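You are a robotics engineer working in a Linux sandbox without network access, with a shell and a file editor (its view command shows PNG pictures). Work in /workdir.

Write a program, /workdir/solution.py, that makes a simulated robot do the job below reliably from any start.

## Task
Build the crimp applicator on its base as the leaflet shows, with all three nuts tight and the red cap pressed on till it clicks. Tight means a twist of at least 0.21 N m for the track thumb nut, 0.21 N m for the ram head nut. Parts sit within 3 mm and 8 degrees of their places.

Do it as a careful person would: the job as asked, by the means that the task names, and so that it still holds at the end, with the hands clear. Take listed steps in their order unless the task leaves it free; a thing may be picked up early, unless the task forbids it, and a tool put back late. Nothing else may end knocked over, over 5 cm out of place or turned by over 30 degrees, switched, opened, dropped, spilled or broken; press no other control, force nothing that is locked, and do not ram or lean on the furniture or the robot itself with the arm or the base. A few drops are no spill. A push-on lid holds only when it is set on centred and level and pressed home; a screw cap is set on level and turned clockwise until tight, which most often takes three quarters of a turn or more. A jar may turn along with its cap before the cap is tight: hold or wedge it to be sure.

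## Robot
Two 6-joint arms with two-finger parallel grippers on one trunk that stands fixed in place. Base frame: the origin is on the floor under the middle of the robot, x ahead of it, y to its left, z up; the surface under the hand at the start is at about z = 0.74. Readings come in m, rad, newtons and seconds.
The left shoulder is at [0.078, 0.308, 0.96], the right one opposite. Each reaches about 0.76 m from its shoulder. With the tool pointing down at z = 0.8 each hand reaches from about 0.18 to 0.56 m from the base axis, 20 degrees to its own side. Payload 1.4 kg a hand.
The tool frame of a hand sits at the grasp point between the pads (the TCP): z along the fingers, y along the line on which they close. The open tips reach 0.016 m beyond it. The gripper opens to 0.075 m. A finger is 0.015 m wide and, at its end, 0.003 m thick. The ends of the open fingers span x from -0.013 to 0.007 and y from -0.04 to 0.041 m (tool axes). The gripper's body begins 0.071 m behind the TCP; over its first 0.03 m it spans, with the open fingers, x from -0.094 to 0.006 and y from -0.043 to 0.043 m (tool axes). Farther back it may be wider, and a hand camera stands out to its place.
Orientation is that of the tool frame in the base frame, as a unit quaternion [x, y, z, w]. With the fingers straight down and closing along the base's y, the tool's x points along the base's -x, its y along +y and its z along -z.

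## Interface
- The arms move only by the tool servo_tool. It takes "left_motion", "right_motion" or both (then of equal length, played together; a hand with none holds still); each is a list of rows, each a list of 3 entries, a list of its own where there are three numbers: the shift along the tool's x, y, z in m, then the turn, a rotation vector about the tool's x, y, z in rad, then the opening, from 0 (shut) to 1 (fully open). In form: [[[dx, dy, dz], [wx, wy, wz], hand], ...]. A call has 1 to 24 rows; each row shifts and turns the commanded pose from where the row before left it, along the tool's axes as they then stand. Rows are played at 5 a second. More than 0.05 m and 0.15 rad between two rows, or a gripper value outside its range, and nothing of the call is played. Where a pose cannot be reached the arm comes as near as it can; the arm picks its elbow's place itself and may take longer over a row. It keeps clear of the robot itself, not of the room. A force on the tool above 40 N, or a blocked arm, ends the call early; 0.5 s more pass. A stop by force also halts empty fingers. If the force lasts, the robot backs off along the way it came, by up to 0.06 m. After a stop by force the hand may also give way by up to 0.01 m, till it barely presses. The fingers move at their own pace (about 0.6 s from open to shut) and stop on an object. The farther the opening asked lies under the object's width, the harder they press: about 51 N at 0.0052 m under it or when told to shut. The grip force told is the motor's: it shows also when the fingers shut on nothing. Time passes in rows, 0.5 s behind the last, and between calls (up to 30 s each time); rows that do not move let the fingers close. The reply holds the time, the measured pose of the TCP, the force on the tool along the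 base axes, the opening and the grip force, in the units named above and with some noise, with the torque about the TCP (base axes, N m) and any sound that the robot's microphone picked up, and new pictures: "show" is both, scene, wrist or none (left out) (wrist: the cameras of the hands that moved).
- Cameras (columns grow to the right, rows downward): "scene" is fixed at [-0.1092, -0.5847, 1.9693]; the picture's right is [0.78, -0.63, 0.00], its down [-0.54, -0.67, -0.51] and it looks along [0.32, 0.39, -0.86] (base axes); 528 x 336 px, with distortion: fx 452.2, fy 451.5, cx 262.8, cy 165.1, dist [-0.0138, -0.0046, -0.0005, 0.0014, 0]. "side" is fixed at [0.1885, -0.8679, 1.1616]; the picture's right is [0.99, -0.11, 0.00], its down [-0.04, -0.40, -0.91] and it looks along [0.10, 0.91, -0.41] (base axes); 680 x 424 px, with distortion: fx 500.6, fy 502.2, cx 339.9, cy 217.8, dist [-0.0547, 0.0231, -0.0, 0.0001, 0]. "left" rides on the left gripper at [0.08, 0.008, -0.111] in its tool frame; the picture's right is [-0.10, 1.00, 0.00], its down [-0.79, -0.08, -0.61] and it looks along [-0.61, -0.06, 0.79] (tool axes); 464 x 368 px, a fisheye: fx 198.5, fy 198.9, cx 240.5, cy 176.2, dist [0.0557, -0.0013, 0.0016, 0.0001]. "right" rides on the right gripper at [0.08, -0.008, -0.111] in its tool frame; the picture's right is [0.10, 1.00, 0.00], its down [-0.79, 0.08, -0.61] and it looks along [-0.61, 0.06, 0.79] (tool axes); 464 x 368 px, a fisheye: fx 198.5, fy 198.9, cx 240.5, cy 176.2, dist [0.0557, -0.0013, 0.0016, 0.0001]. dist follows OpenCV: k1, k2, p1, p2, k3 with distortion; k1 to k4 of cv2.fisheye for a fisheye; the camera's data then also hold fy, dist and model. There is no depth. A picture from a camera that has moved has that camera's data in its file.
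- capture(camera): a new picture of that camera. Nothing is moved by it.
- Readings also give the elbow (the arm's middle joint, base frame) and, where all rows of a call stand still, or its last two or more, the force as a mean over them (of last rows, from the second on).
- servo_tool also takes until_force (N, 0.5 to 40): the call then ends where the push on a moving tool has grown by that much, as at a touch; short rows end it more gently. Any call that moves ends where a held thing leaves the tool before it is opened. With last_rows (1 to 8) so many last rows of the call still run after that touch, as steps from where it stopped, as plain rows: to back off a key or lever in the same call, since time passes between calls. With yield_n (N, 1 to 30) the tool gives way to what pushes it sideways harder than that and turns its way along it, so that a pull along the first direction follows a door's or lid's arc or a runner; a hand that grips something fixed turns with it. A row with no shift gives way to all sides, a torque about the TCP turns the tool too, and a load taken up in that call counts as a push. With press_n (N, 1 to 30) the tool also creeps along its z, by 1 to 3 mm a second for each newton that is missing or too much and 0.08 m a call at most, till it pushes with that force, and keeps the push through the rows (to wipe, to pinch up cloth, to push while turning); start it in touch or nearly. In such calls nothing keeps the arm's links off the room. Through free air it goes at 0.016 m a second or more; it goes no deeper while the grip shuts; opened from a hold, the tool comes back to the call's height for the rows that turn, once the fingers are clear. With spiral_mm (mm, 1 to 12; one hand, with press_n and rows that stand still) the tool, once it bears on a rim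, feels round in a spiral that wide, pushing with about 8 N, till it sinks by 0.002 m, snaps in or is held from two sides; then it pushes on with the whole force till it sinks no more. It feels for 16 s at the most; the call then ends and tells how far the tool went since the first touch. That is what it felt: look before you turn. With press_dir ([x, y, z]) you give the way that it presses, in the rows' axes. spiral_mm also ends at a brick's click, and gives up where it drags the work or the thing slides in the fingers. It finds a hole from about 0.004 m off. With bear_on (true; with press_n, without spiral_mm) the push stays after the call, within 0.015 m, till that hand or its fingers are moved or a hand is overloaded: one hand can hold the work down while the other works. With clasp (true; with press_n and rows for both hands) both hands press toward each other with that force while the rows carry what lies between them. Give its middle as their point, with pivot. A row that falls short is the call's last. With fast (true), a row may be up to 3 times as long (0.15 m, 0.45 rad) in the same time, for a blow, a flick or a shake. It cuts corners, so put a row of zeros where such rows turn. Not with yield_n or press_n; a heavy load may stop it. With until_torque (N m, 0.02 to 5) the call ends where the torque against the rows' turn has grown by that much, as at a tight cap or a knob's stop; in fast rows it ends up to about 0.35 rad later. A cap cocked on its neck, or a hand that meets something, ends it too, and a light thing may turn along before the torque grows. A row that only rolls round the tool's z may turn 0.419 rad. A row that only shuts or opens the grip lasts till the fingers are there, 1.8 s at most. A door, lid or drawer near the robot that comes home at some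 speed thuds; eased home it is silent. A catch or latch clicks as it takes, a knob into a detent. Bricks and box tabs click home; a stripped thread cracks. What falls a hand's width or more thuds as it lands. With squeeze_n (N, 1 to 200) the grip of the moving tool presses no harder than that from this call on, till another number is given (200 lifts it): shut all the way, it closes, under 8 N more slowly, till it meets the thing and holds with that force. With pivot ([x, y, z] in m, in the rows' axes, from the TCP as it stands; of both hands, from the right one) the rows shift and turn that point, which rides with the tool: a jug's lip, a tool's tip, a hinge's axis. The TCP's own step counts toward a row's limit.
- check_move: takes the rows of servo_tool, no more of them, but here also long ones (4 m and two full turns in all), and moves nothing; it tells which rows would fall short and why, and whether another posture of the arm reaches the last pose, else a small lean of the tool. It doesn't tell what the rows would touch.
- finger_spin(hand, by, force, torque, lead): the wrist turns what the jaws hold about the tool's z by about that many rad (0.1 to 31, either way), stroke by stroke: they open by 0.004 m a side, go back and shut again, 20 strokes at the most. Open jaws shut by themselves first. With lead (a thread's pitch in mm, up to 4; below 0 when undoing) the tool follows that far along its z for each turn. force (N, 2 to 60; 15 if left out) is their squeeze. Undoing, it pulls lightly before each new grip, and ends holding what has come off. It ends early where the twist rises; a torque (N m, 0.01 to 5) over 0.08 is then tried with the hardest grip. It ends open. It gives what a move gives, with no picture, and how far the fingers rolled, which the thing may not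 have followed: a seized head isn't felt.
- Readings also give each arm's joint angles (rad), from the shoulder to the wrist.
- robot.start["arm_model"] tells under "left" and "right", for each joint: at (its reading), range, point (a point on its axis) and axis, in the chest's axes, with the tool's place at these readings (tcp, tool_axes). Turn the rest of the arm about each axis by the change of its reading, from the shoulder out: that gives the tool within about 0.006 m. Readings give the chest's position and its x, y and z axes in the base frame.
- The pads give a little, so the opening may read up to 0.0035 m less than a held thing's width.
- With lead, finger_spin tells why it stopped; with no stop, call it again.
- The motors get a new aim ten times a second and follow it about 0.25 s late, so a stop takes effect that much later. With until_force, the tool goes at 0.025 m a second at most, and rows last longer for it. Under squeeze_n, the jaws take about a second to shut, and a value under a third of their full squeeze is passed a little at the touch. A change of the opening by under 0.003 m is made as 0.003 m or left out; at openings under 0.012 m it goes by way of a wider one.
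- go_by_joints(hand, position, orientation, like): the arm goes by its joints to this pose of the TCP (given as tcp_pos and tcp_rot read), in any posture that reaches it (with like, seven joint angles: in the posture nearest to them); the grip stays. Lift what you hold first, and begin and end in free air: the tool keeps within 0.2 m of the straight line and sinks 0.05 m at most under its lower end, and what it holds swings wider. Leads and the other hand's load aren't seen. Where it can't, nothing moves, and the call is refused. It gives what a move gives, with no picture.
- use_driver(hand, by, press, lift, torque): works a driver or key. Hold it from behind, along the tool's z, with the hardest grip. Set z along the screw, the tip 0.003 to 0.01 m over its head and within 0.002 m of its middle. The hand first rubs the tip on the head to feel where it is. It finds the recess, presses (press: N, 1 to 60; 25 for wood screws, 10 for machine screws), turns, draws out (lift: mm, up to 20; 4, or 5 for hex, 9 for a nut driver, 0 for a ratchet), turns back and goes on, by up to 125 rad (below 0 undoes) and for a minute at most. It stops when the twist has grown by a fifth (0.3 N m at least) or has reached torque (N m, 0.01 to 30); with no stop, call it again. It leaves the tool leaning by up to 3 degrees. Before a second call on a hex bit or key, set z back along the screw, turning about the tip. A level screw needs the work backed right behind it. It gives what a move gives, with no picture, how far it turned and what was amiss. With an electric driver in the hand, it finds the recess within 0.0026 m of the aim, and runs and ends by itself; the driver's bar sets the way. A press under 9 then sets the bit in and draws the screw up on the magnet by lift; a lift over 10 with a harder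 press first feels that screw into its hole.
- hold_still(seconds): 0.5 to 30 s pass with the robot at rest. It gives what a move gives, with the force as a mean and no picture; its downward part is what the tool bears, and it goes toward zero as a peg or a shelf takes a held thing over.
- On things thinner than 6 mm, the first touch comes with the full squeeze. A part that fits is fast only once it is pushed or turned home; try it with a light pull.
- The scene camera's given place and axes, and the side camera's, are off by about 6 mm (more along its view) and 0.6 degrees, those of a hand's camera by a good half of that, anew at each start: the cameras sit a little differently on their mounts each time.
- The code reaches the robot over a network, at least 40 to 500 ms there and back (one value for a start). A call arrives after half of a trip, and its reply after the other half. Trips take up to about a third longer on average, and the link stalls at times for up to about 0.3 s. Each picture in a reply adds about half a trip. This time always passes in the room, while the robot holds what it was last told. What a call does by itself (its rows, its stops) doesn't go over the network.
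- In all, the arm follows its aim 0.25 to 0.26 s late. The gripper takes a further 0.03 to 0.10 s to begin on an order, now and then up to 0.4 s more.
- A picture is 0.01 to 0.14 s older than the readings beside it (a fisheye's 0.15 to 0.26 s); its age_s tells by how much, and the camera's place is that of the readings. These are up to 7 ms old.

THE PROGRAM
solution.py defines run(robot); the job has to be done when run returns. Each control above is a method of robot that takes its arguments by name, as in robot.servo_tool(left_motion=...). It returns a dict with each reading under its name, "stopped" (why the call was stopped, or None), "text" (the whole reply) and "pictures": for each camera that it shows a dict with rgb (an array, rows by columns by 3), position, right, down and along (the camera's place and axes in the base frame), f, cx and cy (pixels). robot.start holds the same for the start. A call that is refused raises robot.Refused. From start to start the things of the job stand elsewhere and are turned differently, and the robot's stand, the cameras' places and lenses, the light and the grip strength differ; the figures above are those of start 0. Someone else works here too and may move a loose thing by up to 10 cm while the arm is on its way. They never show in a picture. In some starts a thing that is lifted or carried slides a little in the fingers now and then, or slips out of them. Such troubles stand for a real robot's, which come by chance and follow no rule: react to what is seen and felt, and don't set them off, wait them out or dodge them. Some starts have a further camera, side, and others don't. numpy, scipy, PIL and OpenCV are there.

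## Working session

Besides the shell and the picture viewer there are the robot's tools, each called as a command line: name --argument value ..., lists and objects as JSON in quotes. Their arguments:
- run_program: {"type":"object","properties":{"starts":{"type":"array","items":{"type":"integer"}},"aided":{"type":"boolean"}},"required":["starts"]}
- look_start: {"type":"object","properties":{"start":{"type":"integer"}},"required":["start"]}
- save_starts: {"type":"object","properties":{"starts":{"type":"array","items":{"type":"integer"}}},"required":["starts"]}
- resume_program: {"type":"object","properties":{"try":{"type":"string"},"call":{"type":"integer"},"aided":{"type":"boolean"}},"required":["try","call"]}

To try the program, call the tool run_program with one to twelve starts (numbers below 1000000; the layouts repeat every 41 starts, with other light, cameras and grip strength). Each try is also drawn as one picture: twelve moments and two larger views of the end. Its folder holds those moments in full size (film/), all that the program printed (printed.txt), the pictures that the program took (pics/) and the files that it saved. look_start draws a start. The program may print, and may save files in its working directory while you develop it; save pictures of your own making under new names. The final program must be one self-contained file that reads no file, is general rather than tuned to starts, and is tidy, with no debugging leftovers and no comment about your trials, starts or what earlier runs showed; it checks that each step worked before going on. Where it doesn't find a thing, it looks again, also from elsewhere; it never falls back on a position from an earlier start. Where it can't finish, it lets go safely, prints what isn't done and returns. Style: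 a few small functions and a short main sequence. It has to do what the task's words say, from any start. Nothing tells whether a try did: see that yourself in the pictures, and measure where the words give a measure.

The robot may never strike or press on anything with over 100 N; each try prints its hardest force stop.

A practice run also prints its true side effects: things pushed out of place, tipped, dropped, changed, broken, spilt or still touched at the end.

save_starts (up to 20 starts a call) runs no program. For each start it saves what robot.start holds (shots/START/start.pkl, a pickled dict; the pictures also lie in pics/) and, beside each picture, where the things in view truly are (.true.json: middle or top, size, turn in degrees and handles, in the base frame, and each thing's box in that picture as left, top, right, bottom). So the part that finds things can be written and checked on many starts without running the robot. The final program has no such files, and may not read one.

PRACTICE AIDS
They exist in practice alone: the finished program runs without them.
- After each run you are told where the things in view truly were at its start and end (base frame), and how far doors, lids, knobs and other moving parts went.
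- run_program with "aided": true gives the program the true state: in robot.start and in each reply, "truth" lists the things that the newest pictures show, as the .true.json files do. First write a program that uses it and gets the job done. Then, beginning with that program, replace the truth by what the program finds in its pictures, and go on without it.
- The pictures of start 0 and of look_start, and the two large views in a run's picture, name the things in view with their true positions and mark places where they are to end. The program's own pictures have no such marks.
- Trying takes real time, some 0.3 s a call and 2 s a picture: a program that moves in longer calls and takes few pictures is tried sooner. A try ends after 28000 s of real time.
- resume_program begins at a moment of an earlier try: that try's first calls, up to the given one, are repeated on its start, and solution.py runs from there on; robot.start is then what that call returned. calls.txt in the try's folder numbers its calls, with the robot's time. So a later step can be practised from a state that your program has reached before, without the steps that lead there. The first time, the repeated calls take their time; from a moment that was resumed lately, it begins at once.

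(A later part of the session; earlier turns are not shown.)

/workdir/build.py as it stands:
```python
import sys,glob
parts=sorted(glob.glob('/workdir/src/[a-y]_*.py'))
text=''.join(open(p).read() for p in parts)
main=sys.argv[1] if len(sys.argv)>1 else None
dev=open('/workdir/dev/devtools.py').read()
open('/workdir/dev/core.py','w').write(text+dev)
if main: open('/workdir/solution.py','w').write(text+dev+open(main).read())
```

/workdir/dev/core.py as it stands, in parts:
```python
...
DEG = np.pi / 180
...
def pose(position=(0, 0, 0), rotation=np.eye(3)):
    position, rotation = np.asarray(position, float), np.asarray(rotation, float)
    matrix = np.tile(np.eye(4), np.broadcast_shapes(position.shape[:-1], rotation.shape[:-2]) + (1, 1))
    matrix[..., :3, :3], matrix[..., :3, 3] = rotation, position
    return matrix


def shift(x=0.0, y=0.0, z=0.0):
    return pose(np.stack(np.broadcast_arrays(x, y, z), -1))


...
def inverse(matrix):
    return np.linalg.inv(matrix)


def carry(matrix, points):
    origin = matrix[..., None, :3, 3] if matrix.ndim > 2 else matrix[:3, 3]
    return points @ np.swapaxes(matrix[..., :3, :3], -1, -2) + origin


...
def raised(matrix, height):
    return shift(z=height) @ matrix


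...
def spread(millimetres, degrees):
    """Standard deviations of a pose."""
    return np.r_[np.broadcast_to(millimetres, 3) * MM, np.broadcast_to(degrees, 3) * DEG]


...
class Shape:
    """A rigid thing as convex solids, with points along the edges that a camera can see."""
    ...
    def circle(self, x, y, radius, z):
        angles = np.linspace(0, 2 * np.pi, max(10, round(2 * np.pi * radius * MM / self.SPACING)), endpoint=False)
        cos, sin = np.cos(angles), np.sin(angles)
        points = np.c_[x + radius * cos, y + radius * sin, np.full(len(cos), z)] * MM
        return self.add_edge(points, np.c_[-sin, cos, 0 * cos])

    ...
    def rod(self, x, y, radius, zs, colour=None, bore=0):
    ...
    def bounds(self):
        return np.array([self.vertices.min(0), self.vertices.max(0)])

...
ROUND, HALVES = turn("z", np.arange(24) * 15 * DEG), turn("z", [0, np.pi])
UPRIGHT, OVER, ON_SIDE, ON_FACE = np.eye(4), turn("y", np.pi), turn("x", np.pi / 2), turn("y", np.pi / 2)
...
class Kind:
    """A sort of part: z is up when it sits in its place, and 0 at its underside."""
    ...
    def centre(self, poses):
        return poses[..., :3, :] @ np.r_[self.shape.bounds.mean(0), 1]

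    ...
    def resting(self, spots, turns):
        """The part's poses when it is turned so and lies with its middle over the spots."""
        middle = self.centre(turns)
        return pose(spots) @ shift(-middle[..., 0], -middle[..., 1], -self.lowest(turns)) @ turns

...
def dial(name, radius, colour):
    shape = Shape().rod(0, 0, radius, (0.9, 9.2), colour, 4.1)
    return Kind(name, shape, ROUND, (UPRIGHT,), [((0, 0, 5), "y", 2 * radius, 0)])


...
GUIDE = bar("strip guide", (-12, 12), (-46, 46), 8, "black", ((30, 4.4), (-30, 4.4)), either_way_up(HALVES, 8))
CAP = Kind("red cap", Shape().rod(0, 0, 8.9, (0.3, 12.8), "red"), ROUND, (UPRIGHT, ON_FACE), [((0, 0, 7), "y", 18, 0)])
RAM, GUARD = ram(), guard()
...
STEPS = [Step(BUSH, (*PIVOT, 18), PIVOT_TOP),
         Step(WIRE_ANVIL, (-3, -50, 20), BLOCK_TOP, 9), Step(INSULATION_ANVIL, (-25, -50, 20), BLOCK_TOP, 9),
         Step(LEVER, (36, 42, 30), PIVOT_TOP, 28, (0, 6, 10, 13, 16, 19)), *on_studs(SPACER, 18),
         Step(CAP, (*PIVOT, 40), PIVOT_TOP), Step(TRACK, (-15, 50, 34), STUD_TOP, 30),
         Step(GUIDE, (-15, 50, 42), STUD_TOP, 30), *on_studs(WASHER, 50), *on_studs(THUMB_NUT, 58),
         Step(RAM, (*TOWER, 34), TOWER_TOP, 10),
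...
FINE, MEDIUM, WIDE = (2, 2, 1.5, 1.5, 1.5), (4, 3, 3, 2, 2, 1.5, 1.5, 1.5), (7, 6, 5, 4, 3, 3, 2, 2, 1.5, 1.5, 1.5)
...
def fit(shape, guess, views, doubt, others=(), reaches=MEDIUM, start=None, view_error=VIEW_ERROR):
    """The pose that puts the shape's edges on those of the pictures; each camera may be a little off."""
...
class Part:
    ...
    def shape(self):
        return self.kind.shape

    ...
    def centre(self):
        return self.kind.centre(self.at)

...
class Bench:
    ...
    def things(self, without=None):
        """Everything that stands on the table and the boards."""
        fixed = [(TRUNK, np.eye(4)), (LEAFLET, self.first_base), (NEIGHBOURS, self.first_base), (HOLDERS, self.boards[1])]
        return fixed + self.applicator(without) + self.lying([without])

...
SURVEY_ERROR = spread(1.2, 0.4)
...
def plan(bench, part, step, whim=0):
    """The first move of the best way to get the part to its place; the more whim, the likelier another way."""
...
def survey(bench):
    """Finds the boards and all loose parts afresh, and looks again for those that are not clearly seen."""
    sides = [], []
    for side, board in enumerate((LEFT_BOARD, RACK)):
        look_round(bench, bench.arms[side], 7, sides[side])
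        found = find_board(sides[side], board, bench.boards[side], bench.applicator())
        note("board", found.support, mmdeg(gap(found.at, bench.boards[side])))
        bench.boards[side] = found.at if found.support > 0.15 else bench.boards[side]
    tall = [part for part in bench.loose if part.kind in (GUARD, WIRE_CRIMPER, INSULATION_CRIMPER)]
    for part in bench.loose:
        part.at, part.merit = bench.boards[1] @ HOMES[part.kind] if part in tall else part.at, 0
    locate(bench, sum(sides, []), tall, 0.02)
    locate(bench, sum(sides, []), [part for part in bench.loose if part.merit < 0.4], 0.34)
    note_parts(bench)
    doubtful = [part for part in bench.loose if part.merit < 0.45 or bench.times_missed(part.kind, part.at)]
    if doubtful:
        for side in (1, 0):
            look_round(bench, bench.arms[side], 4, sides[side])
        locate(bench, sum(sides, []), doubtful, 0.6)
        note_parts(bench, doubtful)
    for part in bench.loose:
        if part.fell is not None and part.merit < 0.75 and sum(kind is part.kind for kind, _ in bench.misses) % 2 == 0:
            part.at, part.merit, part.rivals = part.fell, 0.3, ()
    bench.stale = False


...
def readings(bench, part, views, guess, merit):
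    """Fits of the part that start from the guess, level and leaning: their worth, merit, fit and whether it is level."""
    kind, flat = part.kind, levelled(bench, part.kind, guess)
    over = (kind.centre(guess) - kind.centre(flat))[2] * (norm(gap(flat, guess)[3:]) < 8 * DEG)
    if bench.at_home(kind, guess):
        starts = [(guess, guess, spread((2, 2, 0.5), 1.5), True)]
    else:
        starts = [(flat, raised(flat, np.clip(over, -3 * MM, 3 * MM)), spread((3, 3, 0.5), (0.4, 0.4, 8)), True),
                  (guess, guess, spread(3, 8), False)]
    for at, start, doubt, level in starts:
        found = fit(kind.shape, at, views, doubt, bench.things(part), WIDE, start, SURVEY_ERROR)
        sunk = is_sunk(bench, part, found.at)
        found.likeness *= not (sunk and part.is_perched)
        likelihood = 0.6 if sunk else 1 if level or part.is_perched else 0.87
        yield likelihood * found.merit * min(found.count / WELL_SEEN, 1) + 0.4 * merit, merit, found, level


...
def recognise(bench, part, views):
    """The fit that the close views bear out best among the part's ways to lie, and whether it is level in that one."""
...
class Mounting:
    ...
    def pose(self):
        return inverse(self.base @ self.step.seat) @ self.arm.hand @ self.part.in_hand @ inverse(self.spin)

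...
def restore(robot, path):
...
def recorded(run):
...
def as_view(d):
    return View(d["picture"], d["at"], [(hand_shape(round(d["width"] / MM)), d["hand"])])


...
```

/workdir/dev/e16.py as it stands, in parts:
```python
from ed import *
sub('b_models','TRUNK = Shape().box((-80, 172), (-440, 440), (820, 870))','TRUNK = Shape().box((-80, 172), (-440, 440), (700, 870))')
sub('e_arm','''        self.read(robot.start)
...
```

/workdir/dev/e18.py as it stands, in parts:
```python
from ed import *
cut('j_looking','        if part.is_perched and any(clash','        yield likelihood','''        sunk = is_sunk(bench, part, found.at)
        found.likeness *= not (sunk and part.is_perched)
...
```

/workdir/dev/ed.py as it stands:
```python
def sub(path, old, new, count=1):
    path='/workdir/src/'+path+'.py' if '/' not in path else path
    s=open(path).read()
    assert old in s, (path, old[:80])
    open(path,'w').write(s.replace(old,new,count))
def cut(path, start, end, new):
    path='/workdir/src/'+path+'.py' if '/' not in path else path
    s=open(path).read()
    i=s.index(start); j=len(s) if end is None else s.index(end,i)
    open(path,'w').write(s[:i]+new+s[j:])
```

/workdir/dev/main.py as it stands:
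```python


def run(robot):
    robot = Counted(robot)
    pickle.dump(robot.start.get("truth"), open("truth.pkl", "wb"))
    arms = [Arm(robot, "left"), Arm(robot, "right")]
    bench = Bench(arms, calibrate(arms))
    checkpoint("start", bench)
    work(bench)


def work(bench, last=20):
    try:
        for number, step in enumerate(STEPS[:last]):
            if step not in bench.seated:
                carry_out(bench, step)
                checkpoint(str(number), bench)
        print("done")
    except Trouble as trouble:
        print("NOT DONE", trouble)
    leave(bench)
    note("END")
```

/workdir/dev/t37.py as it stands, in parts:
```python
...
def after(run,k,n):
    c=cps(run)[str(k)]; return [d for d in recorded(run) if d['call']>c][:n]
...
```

View /workdir/v/a.png

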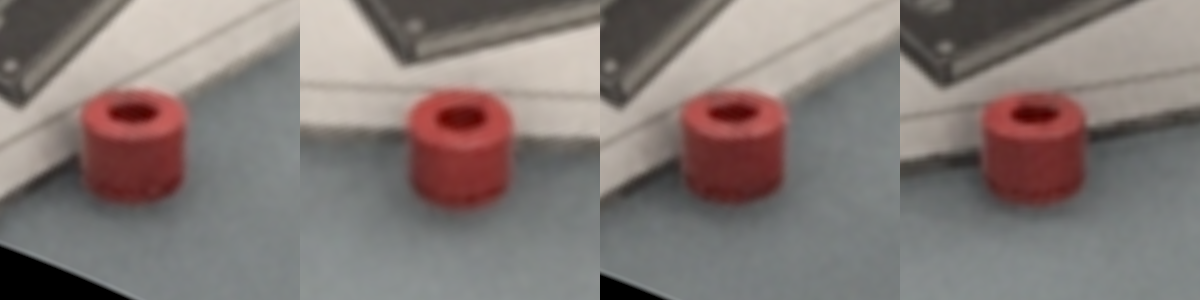

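```bash
cd /workdir; cat src/d_vision.py; cat dev/t37.py dev/t62.py
```

```text
# ---------------------------------------------------------------- pictures and edge fitting

VIEW_ERROR = spread(0.3, 0.1)
PIXEL_ERROR = 0.6
FINE, MEDIUM, WIDE = (2, 2, 1.5, 1.5, 1.5), (4, 3, 3, 2, 2, 1.5, 1.5, 1.5), (7, 6, 5, 4, 3, 3, 2, 2, 1.5, 1.5, 1.5)


def sample(image, pixels):
    flat = pixels.astype(np.float32).reshape(len(pixels), -1, 2)
    return cv2.remap(image, flat, None, cv2.INTER_LINEAR).reshape(pixels.shape[:-1] + image.shape[2:])


def camera_pose(picture):
    u, _, v = np.linalg.svd(np.array([picture["right"], picture["down"], picture["along"]], float).T)
    return pose(picture["position"], u @ v)


class View:
    """A fisheye picture, the camera's pose, and the things that ride in front of it."""

    def __init__(self, picture, at, riders=()):
        self.image = cv2.GaussianBlur(picture["rgb"].astype(np.float32), (0, 0), 0.6)
        self.focal, self.centre = np.array([picture["f"], picture["fy"]]), np.array([picture["cx"], picture["cy"]])
        self.lens = np.r_[np.ravel(picture["dist"])[::-1], 1]
        self.at, self.riders = at, list(riders)

    @property
    def eye(self):
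        return self.at[:3, 3]

    def moved(self, at, riders=()):
        view = copy.copy(self)
        view.at, view.riders = at, list(riders)
        return view

    def project(self, points):
        local = (points - self.eye) @ self.at[:3, :3]
        radius = np.hypot(local[..., 0], local[..., 1]) + 1e-12
        angle = np.arctan2(radius, local[..., 2])
        return local[..., :2] * (angle * np.polyval(self.lens, angle ** 2) / radius)[..., None] * self.focal + self.centre

    def rays(self, pixels):
        offsets, angles = (pixels - self.centre) / self.focal, np.linspace(0, 1.6, 200)
        angle = np.interp(norm(offsets), angles * np.polyval(self.lens, angles ** 2), angles)[..., None]
        return np.concatenate([unit(offsets) * np.sin(angle), np.cos(angle)], -1) @ self.at[:3, :3].T

    def depths(self, things):
        """For each pixel, how far it is to the nearest of the things or riders; 0 outside the picture."""
        pixels = np.dstack(np.meshgrid(*[np.arange(0.5, size, 2) for size in self.image.shape[1::-1]]))
        rays, depths = self.rays(pixels), self.within(pixels) * np.float32(1)
        for shape, at in [*things, *self.riders]:
            for planes, corners in zip(shape.planes @ inverse(at), shape.corners):
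                ways = unit(carry(at, corners) - self.eye)
                middle = unit(ways.mean(0))
                some = rays @ middle > (ways @ middle).min() - 0.02
                entries = ray_entries(self.eye, self.eye + rays[some], planes[None], -1.5 * MM)[0]
                depths[some] = np.minimum(depths[some], entries)
        return cv2.erode(cv2.resize(depths, None, fx=2, fy=2, interpolation=cv2.INTER_NEAREST), np.ones((3, 3)))

    def within(self, pixels, rim=4):
        size = np.array(self.image.shape[1::-1]) - 1
        return (norm(pixels - self.centre) < 1.1 * self.focal[0] - rim) & ((pixels > rim) & (pixels < size - rim)).all(-1)

    def visible(self, shape, at, others=()):
        """The shape's edge points and tangents that this view shows, in the shape's frame."""
        points, tangents = shape.outline(carry(inverse(at), self.eye))
        placed = carry(at, points)
        shown = self.within(self.project(placed))
        shown &= np.abs(np.sum(tangents @ at[:3, :3].T * unit(placed - self.eye), 1)) < 0.95
        shown[shown] = ~hidden(self.eye, placed[shown], placed_planes([(shape, at)]))
        others = [thing for thing in others if self.may_hide(thing, shape, at)]
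        riders = [thing for thing in self.riders if thing[0] is not shape]
        for things, slack in ((others, 0.25 * MM), (riders, -0.4 * MM)):
            shown[shown] = ~hidden(self.eye, placed[shown], placed_planes(things), slack)
        return points[shown], tangents[shown]

    def may_hide(self, thing, shape, at):
        rays = [carry(place, each.bounds.mean(0)) - self.eye for each, place in (thing, (shape, at))]
        radii = [norm(np.ptp(each.bounds, axis=0)) / 2 for each in (thing[0], shape)]
        return angle_between(*rays) < np.arcsin(np.minimum(radii / norm(np.array(rays)), 1)).sum()

    def edge_frames(self, points, tangents):
        pixels = self.project(points)
        along = unit(self.project(points + 1e-4 * tangents) - pixels)
        return pixels, along, np.c_[-along[:, 1], along[:, 0]]

    def match(self, points, tangents, reach):
        """For each edge point: its pixel, normal, the way to the picture's edge along it, and a weight."""
        pixels, along, normals = self.edge_frames(points, tangents)
        offsets = np.arange(-np.ceil(2 * reach) - 2, np.ceil(2 * reach) + 2.1) / 2
        grid = (pixels[:, None, None] + offsets[:, None, None] * normals[:, None, None]
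                + np.array([-1.0, 0, 1])[:, None] * along[:, None, None])
        profile = sample(self.image, grid).mean(2)
        slope, offsets = norm(profile[:, 2:] - profile[:, :-2]) / np.sqrt(3), offsets[1:-1]
        inner = slope[:, 1:-1]
        merit = ((inner >= slope[:, 2:]) & (inner > slope[:, :-2])) * np.minimum(inner, 12 + 0.2 * inner)
        merit = merit * np.exp(-0.5 * (offsets[1:-1] / (0.7 * reach)) ** 2)
        rows, best = np.arange(len(points)), merit.argmax(1) + 1
        before, peak, after = slope[rows, best - 1], slope[rows, best], slope[rows, best + 1]
        found = merit.max(1) > 0
        ways = found * (offsets[best] + 0.25 * (before - after) / np.minimum(before - 2 * peak + after, -1e-6))
        return pixels, normals, ways, found * peak ** 2 / (peak ** 2 + 36) / (1 + (ways / (0.25 * reach)) ** 2)

    def agreement(self, points, tangents):
        """For each edge point: from -1 to 1, how well the picture's shades run along the edge, however faint."""
        pixels, along, normals = self.edge_frames(points, tangents)
        steps = np.array([-1.0, 0, 1])[:, None]
        patch = sample(self.image, pixels[:, None, None] + steps[:, None] * normals[:, None, None] + steps * along[:, None, None])
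        across, lengthwise = (norm(np.diff(side[:, ::2], axis=1).mean((1, 2))) for side in (patch, patch.swapaxes(1, 2)))
        slope = np.hypot(across, lengthwise) + 1e-6
        return (across ** 2 - lengthwise ** 2) / (slope * (slope + 3.5))

    def pull(self, points, tangents, origin, reach):
        """The normal equations for nudging edge points onto the picture's edges, and their weights."""
        pixels, normals, ways, weights = self.match(points, tangents, reach)
        moved = self.project(points + 1e-5 * np.eye(3)[:, None]) - pixels
        rates = np.sum(moved * normals, -1).T / 1e-5
        rates = np.c_[rates, np.cross(points - origin, rates)]
        weighted = rates.T * weights / PIXEL_ERROR ** 2
        return weighted @ rates, weighted @ ways, weights

    @cached_property
    def gradient(self):
        grey = cv2.GaussianBlur(self.image, (0, 0), 1.0).mean(2)
        return np.dstack([cv2.Sobel(grey, -1, 1, 0), cv2.Sobel(grey, -1, 0, 1)]) / 8

    def alignment(self, points, tangents, steps):
        """For each step across the picture: how well the edge points, moved by it, lie along the picture's edges."""
        pixels, along, normals = self.edge_frames(points, tangents)
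        slopes = sample(self.gradient, pixels[:, None] + steps)
        across, lengthwise = (np.abs(slopes @ way[:, :, None].astype(np.float32))[..., 0] for way in (normals, along))
        return ((across - lengthwise) / (np.hypot(across, lengthwise) + 3)).mean(0)

    def slid(self, shape, at, radius, others=(), twists=(-2, 0, 2)):
        """The pose, slid and turned across the picture to where its edges agree best."""
        points, tangents = self.visible(shape, at, others)
        if len(points) < 10:
            return at
        points, tangents = points[::1 + len(points) // 250], tangents[::1 + len(points) // 250]
        centre = carry(at, points.mean(0))
        steps = np.stack(np.meshgrid(*[np.arange(-radius, radius + 1.0)] * 2), -1).reshape(-1, 2)
        rates = (self.project(centre + 1e-4 * np.eye(3)) - self.project(centre)).T / 1e-4
        choices = []
        for twist in twists:
            turned = nudged(pose(centre), np.r_[0, 0, 0, unit(centre - self.eye) * twist * DEG]) @ pose(-centre) @ at
            scores = self.alignment(carry(turned, points), tangents @ turned[:3, :3].T, steps)
            choices.append((scores.max(), pose(np.linalg.pinv(rates) @ steps[scores.argmax()]) @ turned))
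        return max(choices, key=lambda choice: choice[0])[1]


@dataclass
class Fit:
    at: np.ndarray
    information: np.ndarray
    support: float   # how sharply the pictures show the edges in their places, from 0 to 1
    likeness: float  # how well the edges run as those of the pictures do, up to 1
    count: int

    @property
    def merit(self):
        return self.support + self.likeness


def fit(shape, guess, views, doubt, others=(), reaches=MEDIUM, start=None, view_error=VIEW_ERROR):
    """The pose that puts the shape's edges on those of the pictures; each camera may be a little off."""
    prior = np.diag(doubt ** -2.0) if doubt.ndim == 1 else doubt
    at = guess if start is None else start
    seen_at, edges = [at] * len(views), [None] * len(views)
    for number, reach in enumerate(reaches):
        total, pull, parts, weights = np.zeros((6, 6)), prior @ gap(guess, at), {}, [np.zeros(0)]
        for i, view in enumerate(views):
            if number % 3 == 0:
                edges[i] = view.visible(shape, seen_at[i], others)
            points, tangents = edges[i]
            if len(points) > 3:
                stiffness, force, weight = view.pull(carry(seen_at[i], points), tangents @ seen_at[i][:3, :3].T,
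                                                     seen_at[i][:3, 3], reach)
                steps = swayed(at, view.at, view_error)
                error = steps @ steps.T
                give, apart = inverse(np.eye(6) + stiffness @ error), gap(seen_at[i], at)
                total += give @ stiffness
                pull += give @ (force + stiffness @ apart)
                parts[i] = error @ give, stiffness, force + stiffness @ apart
                weights.append(weight)
        step = np.linalg.solve(total + prior, pull)
        at = nudged(at, step)
        seen_at = [nudged(at, parts[i][0] @ (parts[i][2] - parts[i][1] @ step)) if i in parts else at
                   for i in range(len(views))]
    weights = np.concatenate(weights)
    likeness = sum(views[i].agreement(carry(seen_at[i], edges[i][0]), edges[i][1] @ seen_at[i][:3, :3].T).sum() for i in parts)
    return Fit(at, total, *np.array([weights.sum(), likeness]) / max(len(weights), 1), len(weights))


def best_fit(shape, guess, views, steps, others, tries=6, view_error=VIEW_ERROR):
    """The best of several fits that start round about the guess, which may be off by the given steps."""
    prior, starts = inverse(steps @ steps.T), np.random.default_rng(0).normal(size=(tries, 6)) @ steps.T
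    starts[0] = 0
    fits = [fit(shape, guess, views, prior, others, MEDIUM, nudged(guess, start), view_error) for start in starts]
    return max(fits, key=lambda found: found.support - 0.004 * gap(found.at, guess) @ prior @ gap(found.at, guess))
import sys; sys.path.insert(0,'/workdir/dev')
import core
from core import *
class Rb: start=pickle.load(open('/workdir/shots/37/start.pkl','rb')); Refused=Exception
def cps(run): return {l.split()[2]:int(l.split()[3]) for l in open(f'/workdir/runs/{run}/log.txt') if 'CHECKPOINT' in l}
def after(run,k,n):
    c=cps(run)[str(k)]; return [d for d in recorded(run) if d['call']>c][:n]
if __name__=='__main__':
    run='045_start26'; bench=restore(Rb,f'runs/{run}/cp_18.pkl'); part=bench.loose[0]
    R=after(run,18,17); views=[as_view(d) for d in R[:2]]
    t=time.time(); f,level=recognise(bench,part,views); print(time.time()-t,f.support,f.likeness,level,carry(inverse(bench.base),part.kind.centre(f.at)))
    ims=[closeup(v,part.kind.centre(f.at),0.03,[(part.shape,f.at)],300) for v in views]
    locate(bench,[as_view(d) for d in R[3:]],[part],0.34); note_parts(bench)
    part.at,part.level=f.at,level
    try: plan(bench,part,STEPS[19])
    except Trouble as e: print(e)
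    save('v/a.png',np.hstack(ims))
    for run,k in (('045_start30',2),('045_start33',1)):
        bench=restore(Rb,f'runs/{run}/cp_{k}.pkl'); step=STEPS[k+1]; part=[p for p in bench.loose if p.kind is step.kind][0]
        views=[as_view(d) for d in after(run,k,2)]
        f,level=recognise(bench,part,views); part.at,part.level=f.at,level
        t=time.time(); plan(bench,part,step); print(time.time()-t)
from t37 import *
run='049_start47'; R=recorded(run); c=cps(run)
bench=restore(Rb,f'/workdir/runs/{run}/cp_1.pkl'); step=STEPS[2]
part=[p for p in bench.loose if p.kind is step.kind][0]
part.at=part.fell=raised(bench.base@step.seat,0.01); part.merit=0.3; part.level=False
views=[as_view(d) for d in R if d['call'] in (179,188,235)]
t=time.time(); f,level=recognise(bench,part,views); print(time.time()-t,f.support,f.likeness,f.count,level,part.kind.centre(f.at),np.arccos(f.at[2,2])/DEG)
save('/workdir/v/a.png',np.hstack([closeup(v,part.kind.centre(f.at),0.03,[(part.shape,f.at)],300,others=bench.applicator()) for v in views]))
part.at,part.level=f.at,level
print(make_way(bench,part)); m=plan(bench,part,step); print(bench.lift(part))
# regression: ordinary parts
for run,k in (('049_start46',1),('049_start44',3),('049_start44',12),('049_start27',0)):
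    bench=restore(Rb,f'/workdir/runs/{run}/cp_{k}.pkl'); step=STEPS[k+1]; part=sorted([p for p in bench.loose if p.kind is step.kind],key=lambda p:-p.merit)[0]
    views=[as_view(d) for d in after(run,k,2)]
    t=time.time(); f,level=recognise(bench,part,views); print(time.time()-t,step.kind.name,f.support,f.likeness)
```

```bash
cd /workdir/dev; cp -r ../src ../src_bak_050; cat > e19.py <<'E'
from ed import *
sub('b_models','''    return Kind(name, shape, ROUND, (UPRIGHT,), [((0, 0, 5), "y", 2 * radius, 0)])''','''    return Kind(name, shape, ROUND, (UPRIGHT,), [((0, 0, 5), "y", 2 * radius, 0)], odd=(ON_FACE,))''')
sub('b_models','''CAP = Kind("red cap", Shape().rod(0, 0, 8.9, (0.3, 12.8), "red"), ROUND, (UPRIGHT, ON_FACE), [((0, 0, 7), "y", 18, 0)])''',
'''CAP = Kind("red cap", Shape().rod(0, 0, 8.9, (0.3, 12.8), "red").circle(0, 0, 3.9, 0.3), ROUND, (UPRIGHT, ON_FACE),
           [((0, 0, 7), "y", 18, 0)], odd=(OVER,))''')
sub('j_looking','''        if part.fell is not None and part.merit < 0.75 and sum(kind is part.kind for kind, _ in bench.misses) % 2 == 0:
''','''        misses = sum(kind is part.kind for kind, _ in bench.misses)
        if part.fell is not None and part.merit < 0.75 and (misses % 2 == 0 or not part.merit):
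''')
E
python e19.py; cd ..; python build.py dev/main.py; cd dev; cat > t66.py <<'E'
from t37 import *
import glob
def both(bench,part,views):
    f,level=recognise(bench,part,views)
    c=part.kind.centre(f.at); out=[]
    for way in (UPRIGHT,OVER):
        at=pose(c)@way@pose(-part.shape.bounds.mean(0))
        g=fit(part.shape,at,views,spread((3,3,0.5),(0.4,0.4,8)),bench.things(part),WIDE,at,SURVEY_ERROR); out.append((round(g.support,2),round(g.likeness,2),g.count))
    print('  ->',round(f.at[2,2],2),out)
run='050_start63'; R=recorded(run)
bench=restore(Rb,f'/workdir/runs/{run}/cp_5.pkl'); part=[p for p in bench.loose if p.kind is CAP][0]
part.at=shift(0.664,-0.02,0.74); part.merit=0.5
for calls in ((471,473),(622,822)): both(bench,part,[as_view(d) for d in R if d['call'] in calls])
for run in ('049_start7','049_start25','049_start27','049_start41','049_start42','049_start44','049_start46'):
    bench=restore(Rb,f'/workdir/runs/{run}/cp_5.pkl'); part=[p for p in bench.loose if p.kind is CAP][0]
    both(bench,part,[as_view(d) for d in after(run,5,2)])
E
OMP_NUM_THREADS=1 python t66.py
```

```text
   1   choices 4 [(0.49, 0.83, 0.74, 'f', 0), (0.48, 0.85, 0.84, 'L', 0), (0.36, 0.14, 0.16, 'f', 6), (0.33, 0.12, 0.11, 'L', 0)]
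  -> 1.0 [(np.float64(0.85), np.float64(0.77), 25), (np.float64(0.82), np.float64(0.81), 31)]
   2   choices 14 [(0.63, 0.78, 0.79, 'f', 177), (0.63, 0.39, 0.33, 'L', 89), (0.58, 0.35, 0.33, 'f', 87), (0.54, 0.73, 0.74, 'f', 1)]
  -> -1.0 [(np.float64(0.67), np.float64(0.74), 33), (np.float64(0.68), np.float64(0.77), 43)]
   3   choices 12 [(2.24, 0.81, 0.91, 'L', 0), (2.07, 0.8, 0.91, 'L', 0), (2.02, 0.81, 0.91, 'f', 0), (1.85, 0.81, 0.91, 'f', 0)]
  -> 1.0 [(np.float64(0.81), np.float64(0.91), 110), (np.float64(0.67), np.float64(0.72), 135)]
   5   choices 12 [(1.96, 0.65, 0.84, 'L', 0), (1.76, 0.64, 0.84, 'L', 0), (1.69, 0.54, 0.74, 'L', 179), (1.65, 0.52, 0.74, 'L', 179)]
  -> 1.0 [(np.float64(0.64), np.float64(0.84), 109), (np.float64(0.53), np.float64(0.74), 133)]
   6   choices 12 [(2.14, 0.79, 0.89, 'L', 0), (2.07, 0.8, 0.89, 'L', 0), (1.92, 0.8, 0.9, 'f', 0), (1.84, 0.79, 0.89, 'f', 0)]
  -> 1.0 [(np.float64(0.79), np.float64(0.89), 111), (np.float64(0.65), np.float64(0.75), 135)]
   7   choices 12 [(2.15, 0.74, 0.91, 'L', 0), (2.03, 0.74, 0.91, 'L', 0), (1.94, 0.74, 0.91, 'f', 0), (1.82, 0.75, 0.91, 'f', 0)]
  -> 1.0 [(np.float64(0.75), np.float64(0.91), 111), (np.float64(0.62), np.float64(0.73), 135)]
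   9   choices 12 [(2.13, 0.74, 0.88, 'L', 0), (1.94, 0.74, 0.88, 'L', 0), (1.92, 0.74, 0.88, 'f', 0), (1.74, 0.6, 0.72, 'L', 179)]
  -> 1.0 [(np.float64(0.72), np.float64(0.88), 113), (np.float64(0.61), np.float64(0.72), 136)]
  10   choices 12 [(2.12, 0.74, 0.88, 'L', 0), (1.92, 0.73, 0.88, 'L', 0), (1.91, 0.74, 0.88, 'f', 0), (1.77, 0.59, 0.76, 'L', 179)]
  -> 1.0 [(np.float64(0.72), np.float64(0.88), 112), (np.float64(0.59), np.float64(0.76), 136)]
  11   choices 12 [(2.28, 0.83, 0.91, 'L', 0), (2.27, 0.84, 0.91, 'L', 0), (2.14, 0.83, 0.91, 'L', 0), (2.05, 0.83, 0.91, 'f', 0)]
  -> 1.0 [(np.float64(0.82), np.float64(0.91), 112), (np.float64(0.68), np.float64(0.76), 136)]
```

```bash
cd /workdir/dev; cat > e20.py <<'E'
from ed import *
sub('j_looking','''        yield likelihood * found.merit''','''        if kind is CAP and found.at[2, 2] < -0.7:  # with its hole up it has all the edges of an upright one, and more
            likelihood *= 1.07
        yield likelihood * found.merit''')
E
python e20.py; cd ..; python build.py dev/main.py; cd dev; cat > t67.py <<'E'
from t37 import *
bench=restore(Rb,'/workdir/runs/049_start44/cp_5.pkl'); part=[p for p in bench.loose if p.kind is CAP][0]
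part.at=CAP.resting(part.centre*[1,1,0]+[0,0,0.748],OVER); t=time.time(); plan(bench,part,STEPS[6]); print(time.time()-t)
for run,calls,k in (('050_start52',(1065,1068),16),('050_start61',(1086,1088),16)):
    R=recorded(run); bench=restore(Rb,f'/workdir/runs/{run}/cp_{k}.pkl'); step=STEPS[17]; part=[p for p in bench.loose if p.kind is step.kind][0]
    part.at=part.fell=raised(bench.base@step.seat,0.02); part.merit=0.3; part.level=False
    views=[as_view(d) for d in R if d['call'] in calls]
    f,level=recognise(bench,part,views); print(f.support,f.likeness,f.count,level,carry(inverse(bench.base),part.kind.centre(f.at)),np.arccos(f.at[2,2])/DEG)
    part.at,part.level=f.at,level
    try: plan(bench,part,step)
    except Trouble as e: print(e)
E
OMP_NUM_THREADS=1 python t67.py
```

```text
   2 plan red cap share 0.0 lean 0 14.7 [('left', 0, 2, 127.5, -1, [0.34, 0.19, 0.76], [-1.0, 0.0, 0.0]), ('left', 0, 1, 45.0, 0, [0.52, 0.04, 0.78], [0.0, 0.0, 1.0])]
2.3322324752807617
   8   choices 60 [(1.3, 0.39, 0.69, 'f', 89), (1.29, 0.39, 0.69, 'f', 89), (1.29, 0.39, 0.69, 'f', 90), (1.29, 0.39, 0.68, 'L', 90)]
0.39259822029406627 0.6881271811092601 170 False [ 0.02 -0.06  0.13] 89.39946647178023
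  12 plan insulation dial share 0.0 lean 0 8.9 [('left', 0, 3, -60.0, 0, [0.45, -0.02, 0.85], [0.0, 0.0, 1.0])]
  19   choices 58 [(1.16, 0.4, 0.59, 'L', 89), (1.16, 0.41, 0.59, 'L', 89), (1.15, 0.4, 0.58, 'L', 89), (1.15, 0.4, 0.58, 'L', 89)]
0.4025794904647749 0.5949458856692259 174 True [ 0.04 -0.05  0.13] 89.86297791936146
no grasp takes the insulation dial to its place
```

run_program --starts '[65,69,70,72,76,77,79,80]' --aided true

```text
start 65: the program ran to its end; ended at 1871 s after 766 calls; force stops 0; side effects: none; picture: runs/051_start65/film.png
truly, at the start (base frame, m): applicator base middle [0.485, -0.08, 0.778], turned -90.0 degrees; track spacer middle [0.291, 0.227, 0.752], turned -11.0 degrees; drag washer middle [0.401, 0.179, 0.752], turned -146.0 degrees; track spacer middle [0.505, 0.243, 0.756], turned 75.0 degrees; drag washer middle [0.411, 0.062, 0.748], turned -116.0 degrees; feed track middle [0.34, 0.255, 0.753], turned -90.0 degrees; strip guide middle [0.41, 0.255, 0.752], turned -90.0 degrees; pivot bush middle [0.601, 0.038, 0.746], turned 139.0 degrees; feed lever middle [0.57, 0.228, 0.753], turned -142.0 degrees; applicator ram middle [0.486, -0.275, 0.8], turned -90.0 degrees; wire anvil middle [0.421, -0.34, 0.761], turned 152.0 degrees; wire crimper middle [0.527, -0.365, 0.779], turned -90.0 degrees; insulation anvil middle [0.286, -0.411, 0.753], turned -86.0 degrees; insulation crimper middle [0.527, -0.435, 0.779], turned -90.0 degrees; wire dial middle [0.362, -0.251, 0.753], turned -151.0 degrees; insulation dial middle [0.322, -0.325, 0.753], turned -132.0 degrees
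truly, at the end (base frame, m): applicator base middle [0.485, -0.08, 0.778], turned -90.0 degrees; track spacer middle [0.47, -0.06, 0.766], turned 162.0 degrees; drag washer middle [0.47, 0.0, 0.794], turned 26.0 degrees; track spacer middle [0.469, 0.0, 0.766], turned -132.0 degrees; drag washer middle [0.47, -0.06, 0.794], turned 116.0 degrees; feed track middle [0.469, -0.04, 0.779], turned -90.0 degrees; strip guide middle [0.47, -0.029, 0.786], turned -90.0 degrees; pivot bush middle [0.521, -0.01, 0.764], turned 138.0 degrees; feed lever middle [0.521, -0.038, 0.775], turned -90.0 degrees; applicator ram middle [0.489, -0.13, 0.824], turned -90.0 degrees; wire anvil middle [0.482, -0.13, 0.773], turned 90.0 degrees; wire crimper middle [0.482, -0.13, 0.826], turned -90.0 degrees; insulation anvil middle [0.46, -0.13, 0.773], turned 90.0 degrees; insulation crimper middle [0.46, -0.13, 0.826], turned -90.0 degrees; wire dial middle [0.516, -0.13, 0.847], turned 138.0 degrees; insulation dial middle [0.516, -0.13, 0.857], turned 133.0 degrees
track spacer: the track spacer is not under the hand
track spacer: the track spacer is not under the hand
head nut: the head nut is not under the hand
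done

start 69: the program ran to its end; ended at 2183 s after 873 calls; force stops 0; side effects: none; picture: runs/051_start69/film.png
truly, at the start (base frame, m): applicator base middle [0.485, -0.08, 0.778], turned -90.0 degrees; track spacer middle [0.289, 0.146, 0.748], turned 139.0 degrees; drag washer middle [0.396, 0.162, 0.752], turned -87.0 degrees; track spacer middle [0.331, 0.052, 0.75], turned -175.0 degrees; drag washer middle [0.365, 0.106, 0.752], turned 110.0 degrees; feed track middle [0.336, 0.254, 0.753], turned -87.0 degrees; strip guide middle [0.406, 0.258, 0.752], turned -87.0 degrees; pivot bush middle [0.584, 0.016, 0.746], turned 85.0 degrees; feed lever middle [0.502, 0.336, 0.753], turned -66.0 degrees; applicator ram middle [0.394, -0.333, 0.761], turned 164.0 degrees; wire anvil middle [0.312, -0.294, 0.761], turned 121.0 degrees; wire crimper middle [0.527, -0.365, 0.779], turned -90.0 degrees; insulation anvil middle [0.369, -0.466, 0.761], turned 8.0 degrees; insulation crimper middle [0.527, -0.435, 0.779], turned -90.0 degrees; wire dial middle [0.316, -0.234, 0.753], turned 120.0 degrees; insulation dial middle [0.303, -0.371, 0.753], turned 42.0 degrees
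truly, at the end (base frame, m): applicator base middle [0.485, -0.08, 0.778], turned -90.0 degrees; track spacer middle [0.469, 0.0, 0.766], turned 5.0 degrees; drag washer middle [0.47, 0.001, 0.794], turned 87.0 degrees; track spacer middle [0.47, -0.06, 0.766], turned -86.0 degrees; drag washer middle [0.469, -0.06, 0.794], turned 91.0 degrees; feed track middle [0.47, -0.041, 0.779], turned -90.0 degrees; strip guide middle [0.47, -0.029, 0.786], turned -90.0 degrees; pivot bush middle [0.521, -0.01, 0.764], turned 102.0 degrees; feed lever middle [0.521, -0.037, 0.775], turned -91.0 degrees; applicator ram middle [0.489, -0.13, 0.824], turned -90.0 degrees; wire anvil middle [0.482, -0.13, 0.773], turned 90.0 degrees; wire crimper middle [0.481, -0.13, 0.826], turned 90.0 degrees; insulation anvil middle [0.46, -0.13, 0.773], turned 90.0 degrees; insulation crimper middle [0.459, -0.129, 0.826], turned -90.0 degrees; wire dial middle [0.515, -0.13, 0.847], turned -171.0 degrees; insulation dial middle [0.515, -0.13, 0.857], turned -88.0 degrees
pivot bush: the pivot bush is not under the hand
pivot bush: the pivot bush is not where it was
track spacer: the track spacer is not where it was
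track spacer: the track spacer is not where it was
done

start 70: the program ran to its end; ended at 1729 s after 759 calls; force stops 0; side effects: none; picture: runs/051_start70/film.png
truly, at the start (base frame, m): applicator base middle [0.424, -0.056, 0.778], turned -87.0 degrees; track spacer middle [0.285, 0.16, 0.756], turned -90.0 degrees; drag washer middle [0.345, 0.16, 0.752], turned -90.0 degrees; track spacer middle [0.366, 0.087, 0.756], turned -14.0 degrees; drag washer middle [0.242, 0.332, 0.748], turned 177.0 degrees; feed track middle [0.29, 0.255, 0.753], turned -90.0 degrees; strip guide middle [0.36, 0.255, 0.752], turned -90.0 degrees; pivot bush middle [0.477, 0.16, 0.754], turned -90.0 degrees; feed lever middle [0.42, 0.256, 0.753], turned -90.0 degrees; applicator ram middle [0.396, -0.286, 0.761], turned -77.0 degrees; wire anvil middle [0.431, -0.345, 0.761], turned 72.0 degrees; wire crimper middle [0.477, -0.365, 0.779], turned -90.0 degrees; insulation anvil middle [0.232, -0.443, 0.753], turned 51.0 degrees; insulation crimper middle [0.477, -0.435, 0.779], turned -90.0 degrees; wire dial middle [0.319, -0.255, 0.753], turned -53.0 degrees; insulation dial middle [0.313, -0.327, 0.753], turned -31.0 degrees
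truly, at the end (base frame, m): applicator base middle [0.424, -0.056, 0.778], turned -88.0 degrees; track spacer middle [0.405, 0.024, 0.766], turned 174.0 degrees; drag washer middle [0.406, 0.024, 0.794], turned -138.0 degrees; track spacer middle [0.408, -0.036, 0.766], turned 147.0 degrees; drag washer middle [0.409, -0.036, 0.794], turned 34.0 degrees; feed track middle [0.407, -0.017, 0.779], turned -88.0 degrees; strip guide middle [0.407, -0.007, 0.786], turned -87.0 degrees; pivot bush middle [0.457, 0.016, 0.764], turned -131.0 degrees; feed lever middle [0.458, -0.011, 0.775], turned -88.0 degrees; applicator ram middle [0.431, -0.105, 0.824], turned -88.0 degrees; wire anvil middle [0.424, -0.106, 0.773], turned 92.0 degrees; wire crimper middle [0.423, -0.105, 0.827], turned 92.0 degrees; insulation anvil middle [0.401, -0.107, 0.773], turned 92.0 degrees; insulation crimper middle [0.401, -0.106, 0.826], turned -88.0 degrees; wire dial middle [0.457, -0.105, 0.847], turned -69.0 degrees; insulation dial middle [0.457, -0.104, 0.857], turned -102.0 degrees
pivot bush: the pivot bush is not under the hand
pivot bush: the pivot bush is not where it was
done

start 72: the program ran to its end; ended at 1738 s after 714 calls; force stops 0; side effects: none; picture: runs/051_start72/film.png
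truly, at the start (base frame, m): applicator base middle [0.485, 0.02, 0.778], turned -90.0 degrees; track spacer middle [0.335, 0.26, 0.756], turned -90.0 degrees; drag washer middle [0.409, 0.262, 0.752], turned -141.0 degrees; track spacer middle [0.342, 0.213, 0.756], turned -103.0 degrees; drag washer middle [0.476, 0.421, 0.752], turned 89.0 degrees; feed track middle [0.287, 0.353, 0.75], turned 84.0 degrees; strip guide middle [0.41, 0.355, 0.752], turned -90.0 degrees; pivot bush middle [0.527, 0.26, 0.754], turned -90.0 degrees; feed lever middle [0.506, 0.354, 0.753], turned 65.0 degrees; applicator ram middle [0.486, -0.175, 0.8], turned -90.0 degrees; wire anvil middle [0.345, -0.212, 0.761], turned -54.0 degrees; wire crimper middle [0.527, -0.265, 0.779], turned -90.0 degrees; insulation anvil middle [0.499, -0.309, 0.761], turned 116.0 degrees; insulation crimper middle [0.527, -0.335, 0.779], turned -90.0 degrees; wire dial middle [0.406, -0.14, 0.753], turned 145.0 degrees; insulation dial middle [0.393, -0.213, 0.753], turned -92.0 degrees
truly, at the end (base frame, m): applicator base middle [0.485, 0.02, 0.778], turned -90.0 degrees; track spacer middle [0.469, 0.04, 0.766], turned 141.0 degrees; drag washer middle [0.47, 0.04, 0.794], turned 19.0 degrees; track spacer middle [0.469, 0.1, 0.766], turned -55.0 degrees; drag washer middle [0.469, 0.1, 0.794], turned -127.0 degrees; feed track middle [0.47, 0.06, 0.779], turned -90.0 degrees; strip guide middle [0.47, 0.07, 0.786], turned 89.0 degrees; pivot bush middle [0.52, 0.09, 0.764], turned 82.0 degrees; feed lever middle [0.521, 0.064, 0.775], turned -90.0 degrees; applicator ram middle [0.49, -0.029, 0.824], turned -91.0 degrees; wire anvil middle [0.482, -0.03, 0.773], turned -90.0 degrees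; wire crimper middle [0.481, -0.029, 0.827], turned -91.0 degrees; insulation anvil middle [0.46, -0.03, 0.773], turned -90.0 degrees; insulation crimper middle [0.459, -0.029, 0.827], turned -91.0 degrees; wire dial middle [0.516, -0.03, 0.847], turned 64.0 degrees; insulation dial middle [0.517, -0.03, 0.857], turned -134.0 degrees
red cap: the red cap is not under the hand
red cap: the red cap is not where it was
done

start 76: the program ran to its end; ended at 1706 s after 744 calls; force stops 1, the hardest at 40 N; side effects: none; picture: runs/051_start76/film.png
truly, at the start (base frame, m): applicator base middle [0.435, 0.02, 0.778], turned -90.0 degrees; track spacer middle [0.285, 0.26, 0.756], turned -90.0 degrees; drag washer middle [0.345, 0.26, 0.752], turned -90.0 degrees; track spacer middle [0.238, 0.156, 0.75], turned 143.0 degrees; drag washer middle [0.468, 0.314, 0.752], turned 109.0 degrees; feed track middle [0.255, 0.318, 0.753], turned 172.0 degrees; strip guide middle [0.381, 0.347, 0.752], turned -73.0 degrees; pivot bush middle [0.477, 0.26, 0.754], turned -90.0 degrees; feed lever middle [0.4, 0.195, 0.753], turned 37.0 degrees; applicator ram middle [0.254, -0.14, 0.757], turned -88.0 degrees; wire anvil middle [0.301, -0.231, 0.761], turned 46.0 degrees; wire crimper middle [0.477, -0.265, 0.779], turned -90.0 degrees; insulation anvil middle [0.277, -0.358, 0.761], turned 44.0 degrees; insulation crimper middle [0.477, -0.335, 0.779], turned -90.0 degrees; wire dial middle [0.329, -0.161, 0.753], turned -62.0 degrees; insulation dial middle [0.248, -0.207, 0.752], turned 180.0 degrees
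truly, at the end (base frame, m): applicator base middle [0.435, 0.02, 0.778], turned -90.0 degrees; track spacer middle [0.42, 0.101, 0.766], turned -15.0 degrees; drag washer middle [0.42, 0.101, 0.794], turned -38.0 degrees; track spacer middle [0.42, 0.04, 0.766], turned 113.0 degrees; drag washer middle [0.42, 0.04, 0.794], turned 86.0 degrees; feed track middle [0.419, 0.059, 0.779], turned -90.0 degrees; strip guide middle [0.42, 0.071, 0.786], turned -90.0 degrees; pivot bush middle [0.47, 0.09, 0.764], turned 69.0 degrees; feed lever middle [0.471, 0.064, 0.775], turned -90.0 degrees; applicator ram middle [0.44, -0.029, 0.824], turned -90.0 degrees; wire anvil middle [0.432, -0.03, 0.773], turned -90.0 degrees; wire crimper middle [0.432, -0.029, 0.827], turned -90.0 degrees; insulation anvil middle [0.41, -0.03, 0.773], turned 90.0 degrees; insulation crimper middle [0.41, -0.029, 0.827], turned -90.0 degrees; wire dial middle [0.466, -0.029, 0.847], turned -154.0 degrees; insulation dial middle [0.466, -0.029, 0.857], turned 103.0 degrees
ram: the left arm was stopped
done

start 77: the program ran to its end; ended at 1856 s after 738 calls; force stops 0; side effects: none; picture: runs/051_start77/film.png
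truly, at the start (base frame, m): applicator base middle [0.475, -0.015, 0.778], turned -92.0 degrees; track spacer middle [0.306, 0.22, 0.756], turned -7.0 degrees; drag washer middle [0.395, 0.21, 0.752], turned -90.0 degrees; track spacer middle [0.301, 0.16, 0.756], turned -92.0 degrees; drag washer middle [0.331, 0.12, 0.752], turned -19.0 degrees; feed track middle [0.34, 0.305, 0.753], turned -90.0 degrees; strip guide middle [0.443, 0.288, 0.752], turned -56.0 degrees; pivot bush middle [0.527, 0.21, 0.754], turned -90.0 degrees; feed lever middle [0.488, 0.387, 0.752], turned -68.0 degrees; applicator ram middle [0.486, -0.225, 0.8], turned -90.0 degrees; wire anvil middle [0.264, -0.299, 0.749], turned -178.0 degrees; wire crimper middle [0.527, -0.315, 0.779], turned -90.0 degrees; insulation anvil middle [0.506, -0.438, 0.761], turned 140.0 degrees; insulation crimper middle [0.527, -0.385, 0.779], turned -90.0 degrees; wire dial middle [0.399, -0.264, 0.753], turned -2.0 degrees; insulation dial middle [0.309, -0.234, 0.753], turned -144.0 degrees
truly, at the end (base frame, m): applicator base middle [0.475, -0.015, 0.778], turned -92.0 degrees; track spacer middle [0.46, 0.006, 0.766], turned -70.0 degrees; drag washer middle [0.46, 0.006, 0.794], turned 154.0 degrees; track spacer middle [0.462, 0.066, 0.766], turned -10.0 degrees; drag washer middle [0.462, 0.066, 0.794], turned -46.0 degrees; feed track middle [0.46, 0.025, 0.779], turned -92.0 degrees; strip guide middle [0.461, 0.036, 0.786], turned -92.0 degrees; pivot bush middle [0.512, 0.054, 0.764], turned 83.0 degrees; feed lever middle [0.512, 0.027, 0.775], turned -92.0 degrees; applicator ram middle [0.478, -0.065, 0.824], turned -91.0 degrees; wire anvil middle [0.47, -0.064, 0.773], turned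 -92.0 degrees; wire crimper middle [0.47, -0.065, 0.827], turned -92.0 degrees; insulation anvil middle [0.448, -0.064, 0.773], turned -92.0 degrees; insulation crimper middle [0.448, -0.064, 0.826], turned -92.0 degrees; wire dial middle [0.504, -0.066, 0.847], turned -74.0 degrees; insulation dial middle [0.504, -0.066, 0.857], turned 111.0 degrees
done

start 79: the program ran to its end; ended at 1794 s after 817 calls; force stops 0; side effects: none; picture: runs/051_start79/film.png
truly, at the start (base frame, m): applicator base middle [0.477, -0.054, 0.778], turned -87.0 degrees; track spacer middle [0.323, 0.146, 0.756], turned -78.0 degrees; drag washer middle [0.395, 0.16, 0.752], turned -90.0 degrees; track spacer middle [0.491, 0.327, 0.756], turned -116.0 degrees; drag washer middle [0.296, 0.089, 0.75], turned 128.0 degrees; feed track middle [0.34, 0.255, 0.753], turned -90.0 degrees; strip guide middle [0.41, 0.255, 0.752], turned -90.0 degrees; pivot bush middle [0.527, 0.16, 0.754], turned -90.0 degrees; feed lever middle [0.546, 0.228, 0.753], turned -45.0 degrees; applicator ram middle [0.486, -0.275, 0.8], turned -90.0 degrees; wire anvil middle [0.373, -0.243, 0.761], turned -81.0 degrees; wire crimper middle [0.527, -0.365, 0.779], turned -90.0 degrees; insulation anvil middle [0.279, -0.454, 0.753], turned -26.0 degrees; insulation crimper middle [0.527, -0.435, 0.779], turned -90.0 degrees; wire dial middle [0.308, -0.359, 0.753], turned 176.0 degrees; insulation dial middle [0.399, -0.301, 0.753], turned 53.0 degrees
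truly, at the end (base frame, m): applicator base middle [0.477, -0.054, 0.778], turned -87.0 degrees; track spacer middle [0.46, -0.035, 0.766], turned -94.0 degrees; drag washer middle [0.457, 0.025, 0.794], turned -131.0 degrees; track spacer middle [0.457, 0.025, 0.766], turned 32.0 degrees; drag washer middle [0.461, -0.035, 0.794], turned -77.0 degrees; feed track middle [0.459, -0.015, 0.779], turned -87.0 degrees; strip guide middle [0.459, -0.004, 0.786], turned -87.0 degrees; pivot bush middle [0.509, 0.018, 0.764], turned -86.0 degrees; feed lever middle [0.51, -0.009, 0.775], turned -87.0 degrees; applicator ram middle [0.484, -0.103, 0.824], turned -87.0 degrees; wire anvil middle [0.476, -0.104, 0.773], turned -88.0 degrees; wire crimper middle [0.476, -0.104, 0.827], turned -87.0 degrees; insulation anvil middle [0.454, -0.105, 0.773], turned 93.0 degrees; insulation crimper middle [0.454, -0.105, 0.827], turned -87.0 degrees; wire dial middle [0.511, -0.102, 0.847], turned 112.0 degrees; insulation dial middle [0.511, -0.102, 0.857], turned -96.0 degrees
feed lever: the left arm was stopped
track spacer: the track spacer is not under the hand
track spacer: the track spacer is not where it was
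wire crimper: the right arm was stopped
done

start 80: the program ran to its end; ended at 2156 s after 977 calls; force stops 0; side effects: none; picture: runs/051_start80/film.png
truly, at the start (base frame, m): applicator base middle [0.485, 0.07, 0.778], turned -90.0 degrees; track spacer middle [0.312, 0.315, 0.756], turned 122.0 degrees; drag washer middle [0.395, 0.31, 0.752], turned -90.0 degrees; track spacer middle [0.355, 0.223, 0.756], turned 52.0 degrees; drag washer middle [0.326, 0.269, 0.752], turned 122.0 degrees; feed track middle [0.34, 0.405, 0.753], turned -90.0 degrees; strip guide middle [0.41, 0.405, 0.752], turned -90.0 degrees; pivot bush middle [0.534, 0.228, 0.754], turned -136.0 degrees; feed lever middle [0.575, 0.368, 0.752], turned -173.0 degrees; applicator ram middle [0.425, -0.161, 0.761], turned 91.0 degrees; wire anvil middle [0.377, -0.049, 0.744], turned 156.0 degrees; wire crimper middle [0.527, -0.215, 0.779], turned -90.0 degrees; insulation anvil middle [0.431, -0.23, 0.761], turned -102.0 degrees; insulation crimper middle [0.527, -0.285, 0.779], turned -90.0 degrees; wire dial middle [0.359, -0.17, 0.753], turned 106.0 degrees; insulation dial middle [0.289, -0.194, 0.75], turned 14.0 degrees
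truly, at the end (base frame, m): applicator base middle [0.485, 0.07, 0.778], turned -90.0 degrees; track spacer middle [0.469, 0.09, 0.766], turned -1.0 degrees; drag washer middle [0.469, 0.09, 0.794], turned -138.0 degrees; track spacer middle [0.47, 0.151, 0.766], turned 103.0 degrees; drag washer middle [0.47, 0.15, 0.794], turned 25.0 degrees; feed track middle [0.469, 0.11, 0.779], turned -90.0 degrees; strip guide middle [0.47, 0.121, 0.786], turned 90.0 degrees; pivot bush middle [0.52, 0.14, 0.764], turned 75.0 degrees; feed lever middle [0.52, 0.114, 0.775], turned -90.0 degrees; applicator ram middle [0.49, 0.021, 0.824], turned -91.0 degrees; wire anvil middle [0.482, 0.02, 0.773], turned 89.0 degrees; wire crimper middle [0.481, 0.021, 0.827], turned -91.0 degrees; insulation anvil middle [0.46, 0.02, 0.773], turned -90.0 degrees; insulation crimper middle [0.459, 0.022, 0.826], turned -91.0 degrees; wire dial middle [0.516, 0.021, 0.847], turned 164.0 degrees; insulation dial middle [0.516, 0.021, 0.857], turned -162.0 degrees
pivot bush: the left arm was stopped
wire anvil: the part met something hard
thumb nut: the left arm was stopped
done
```

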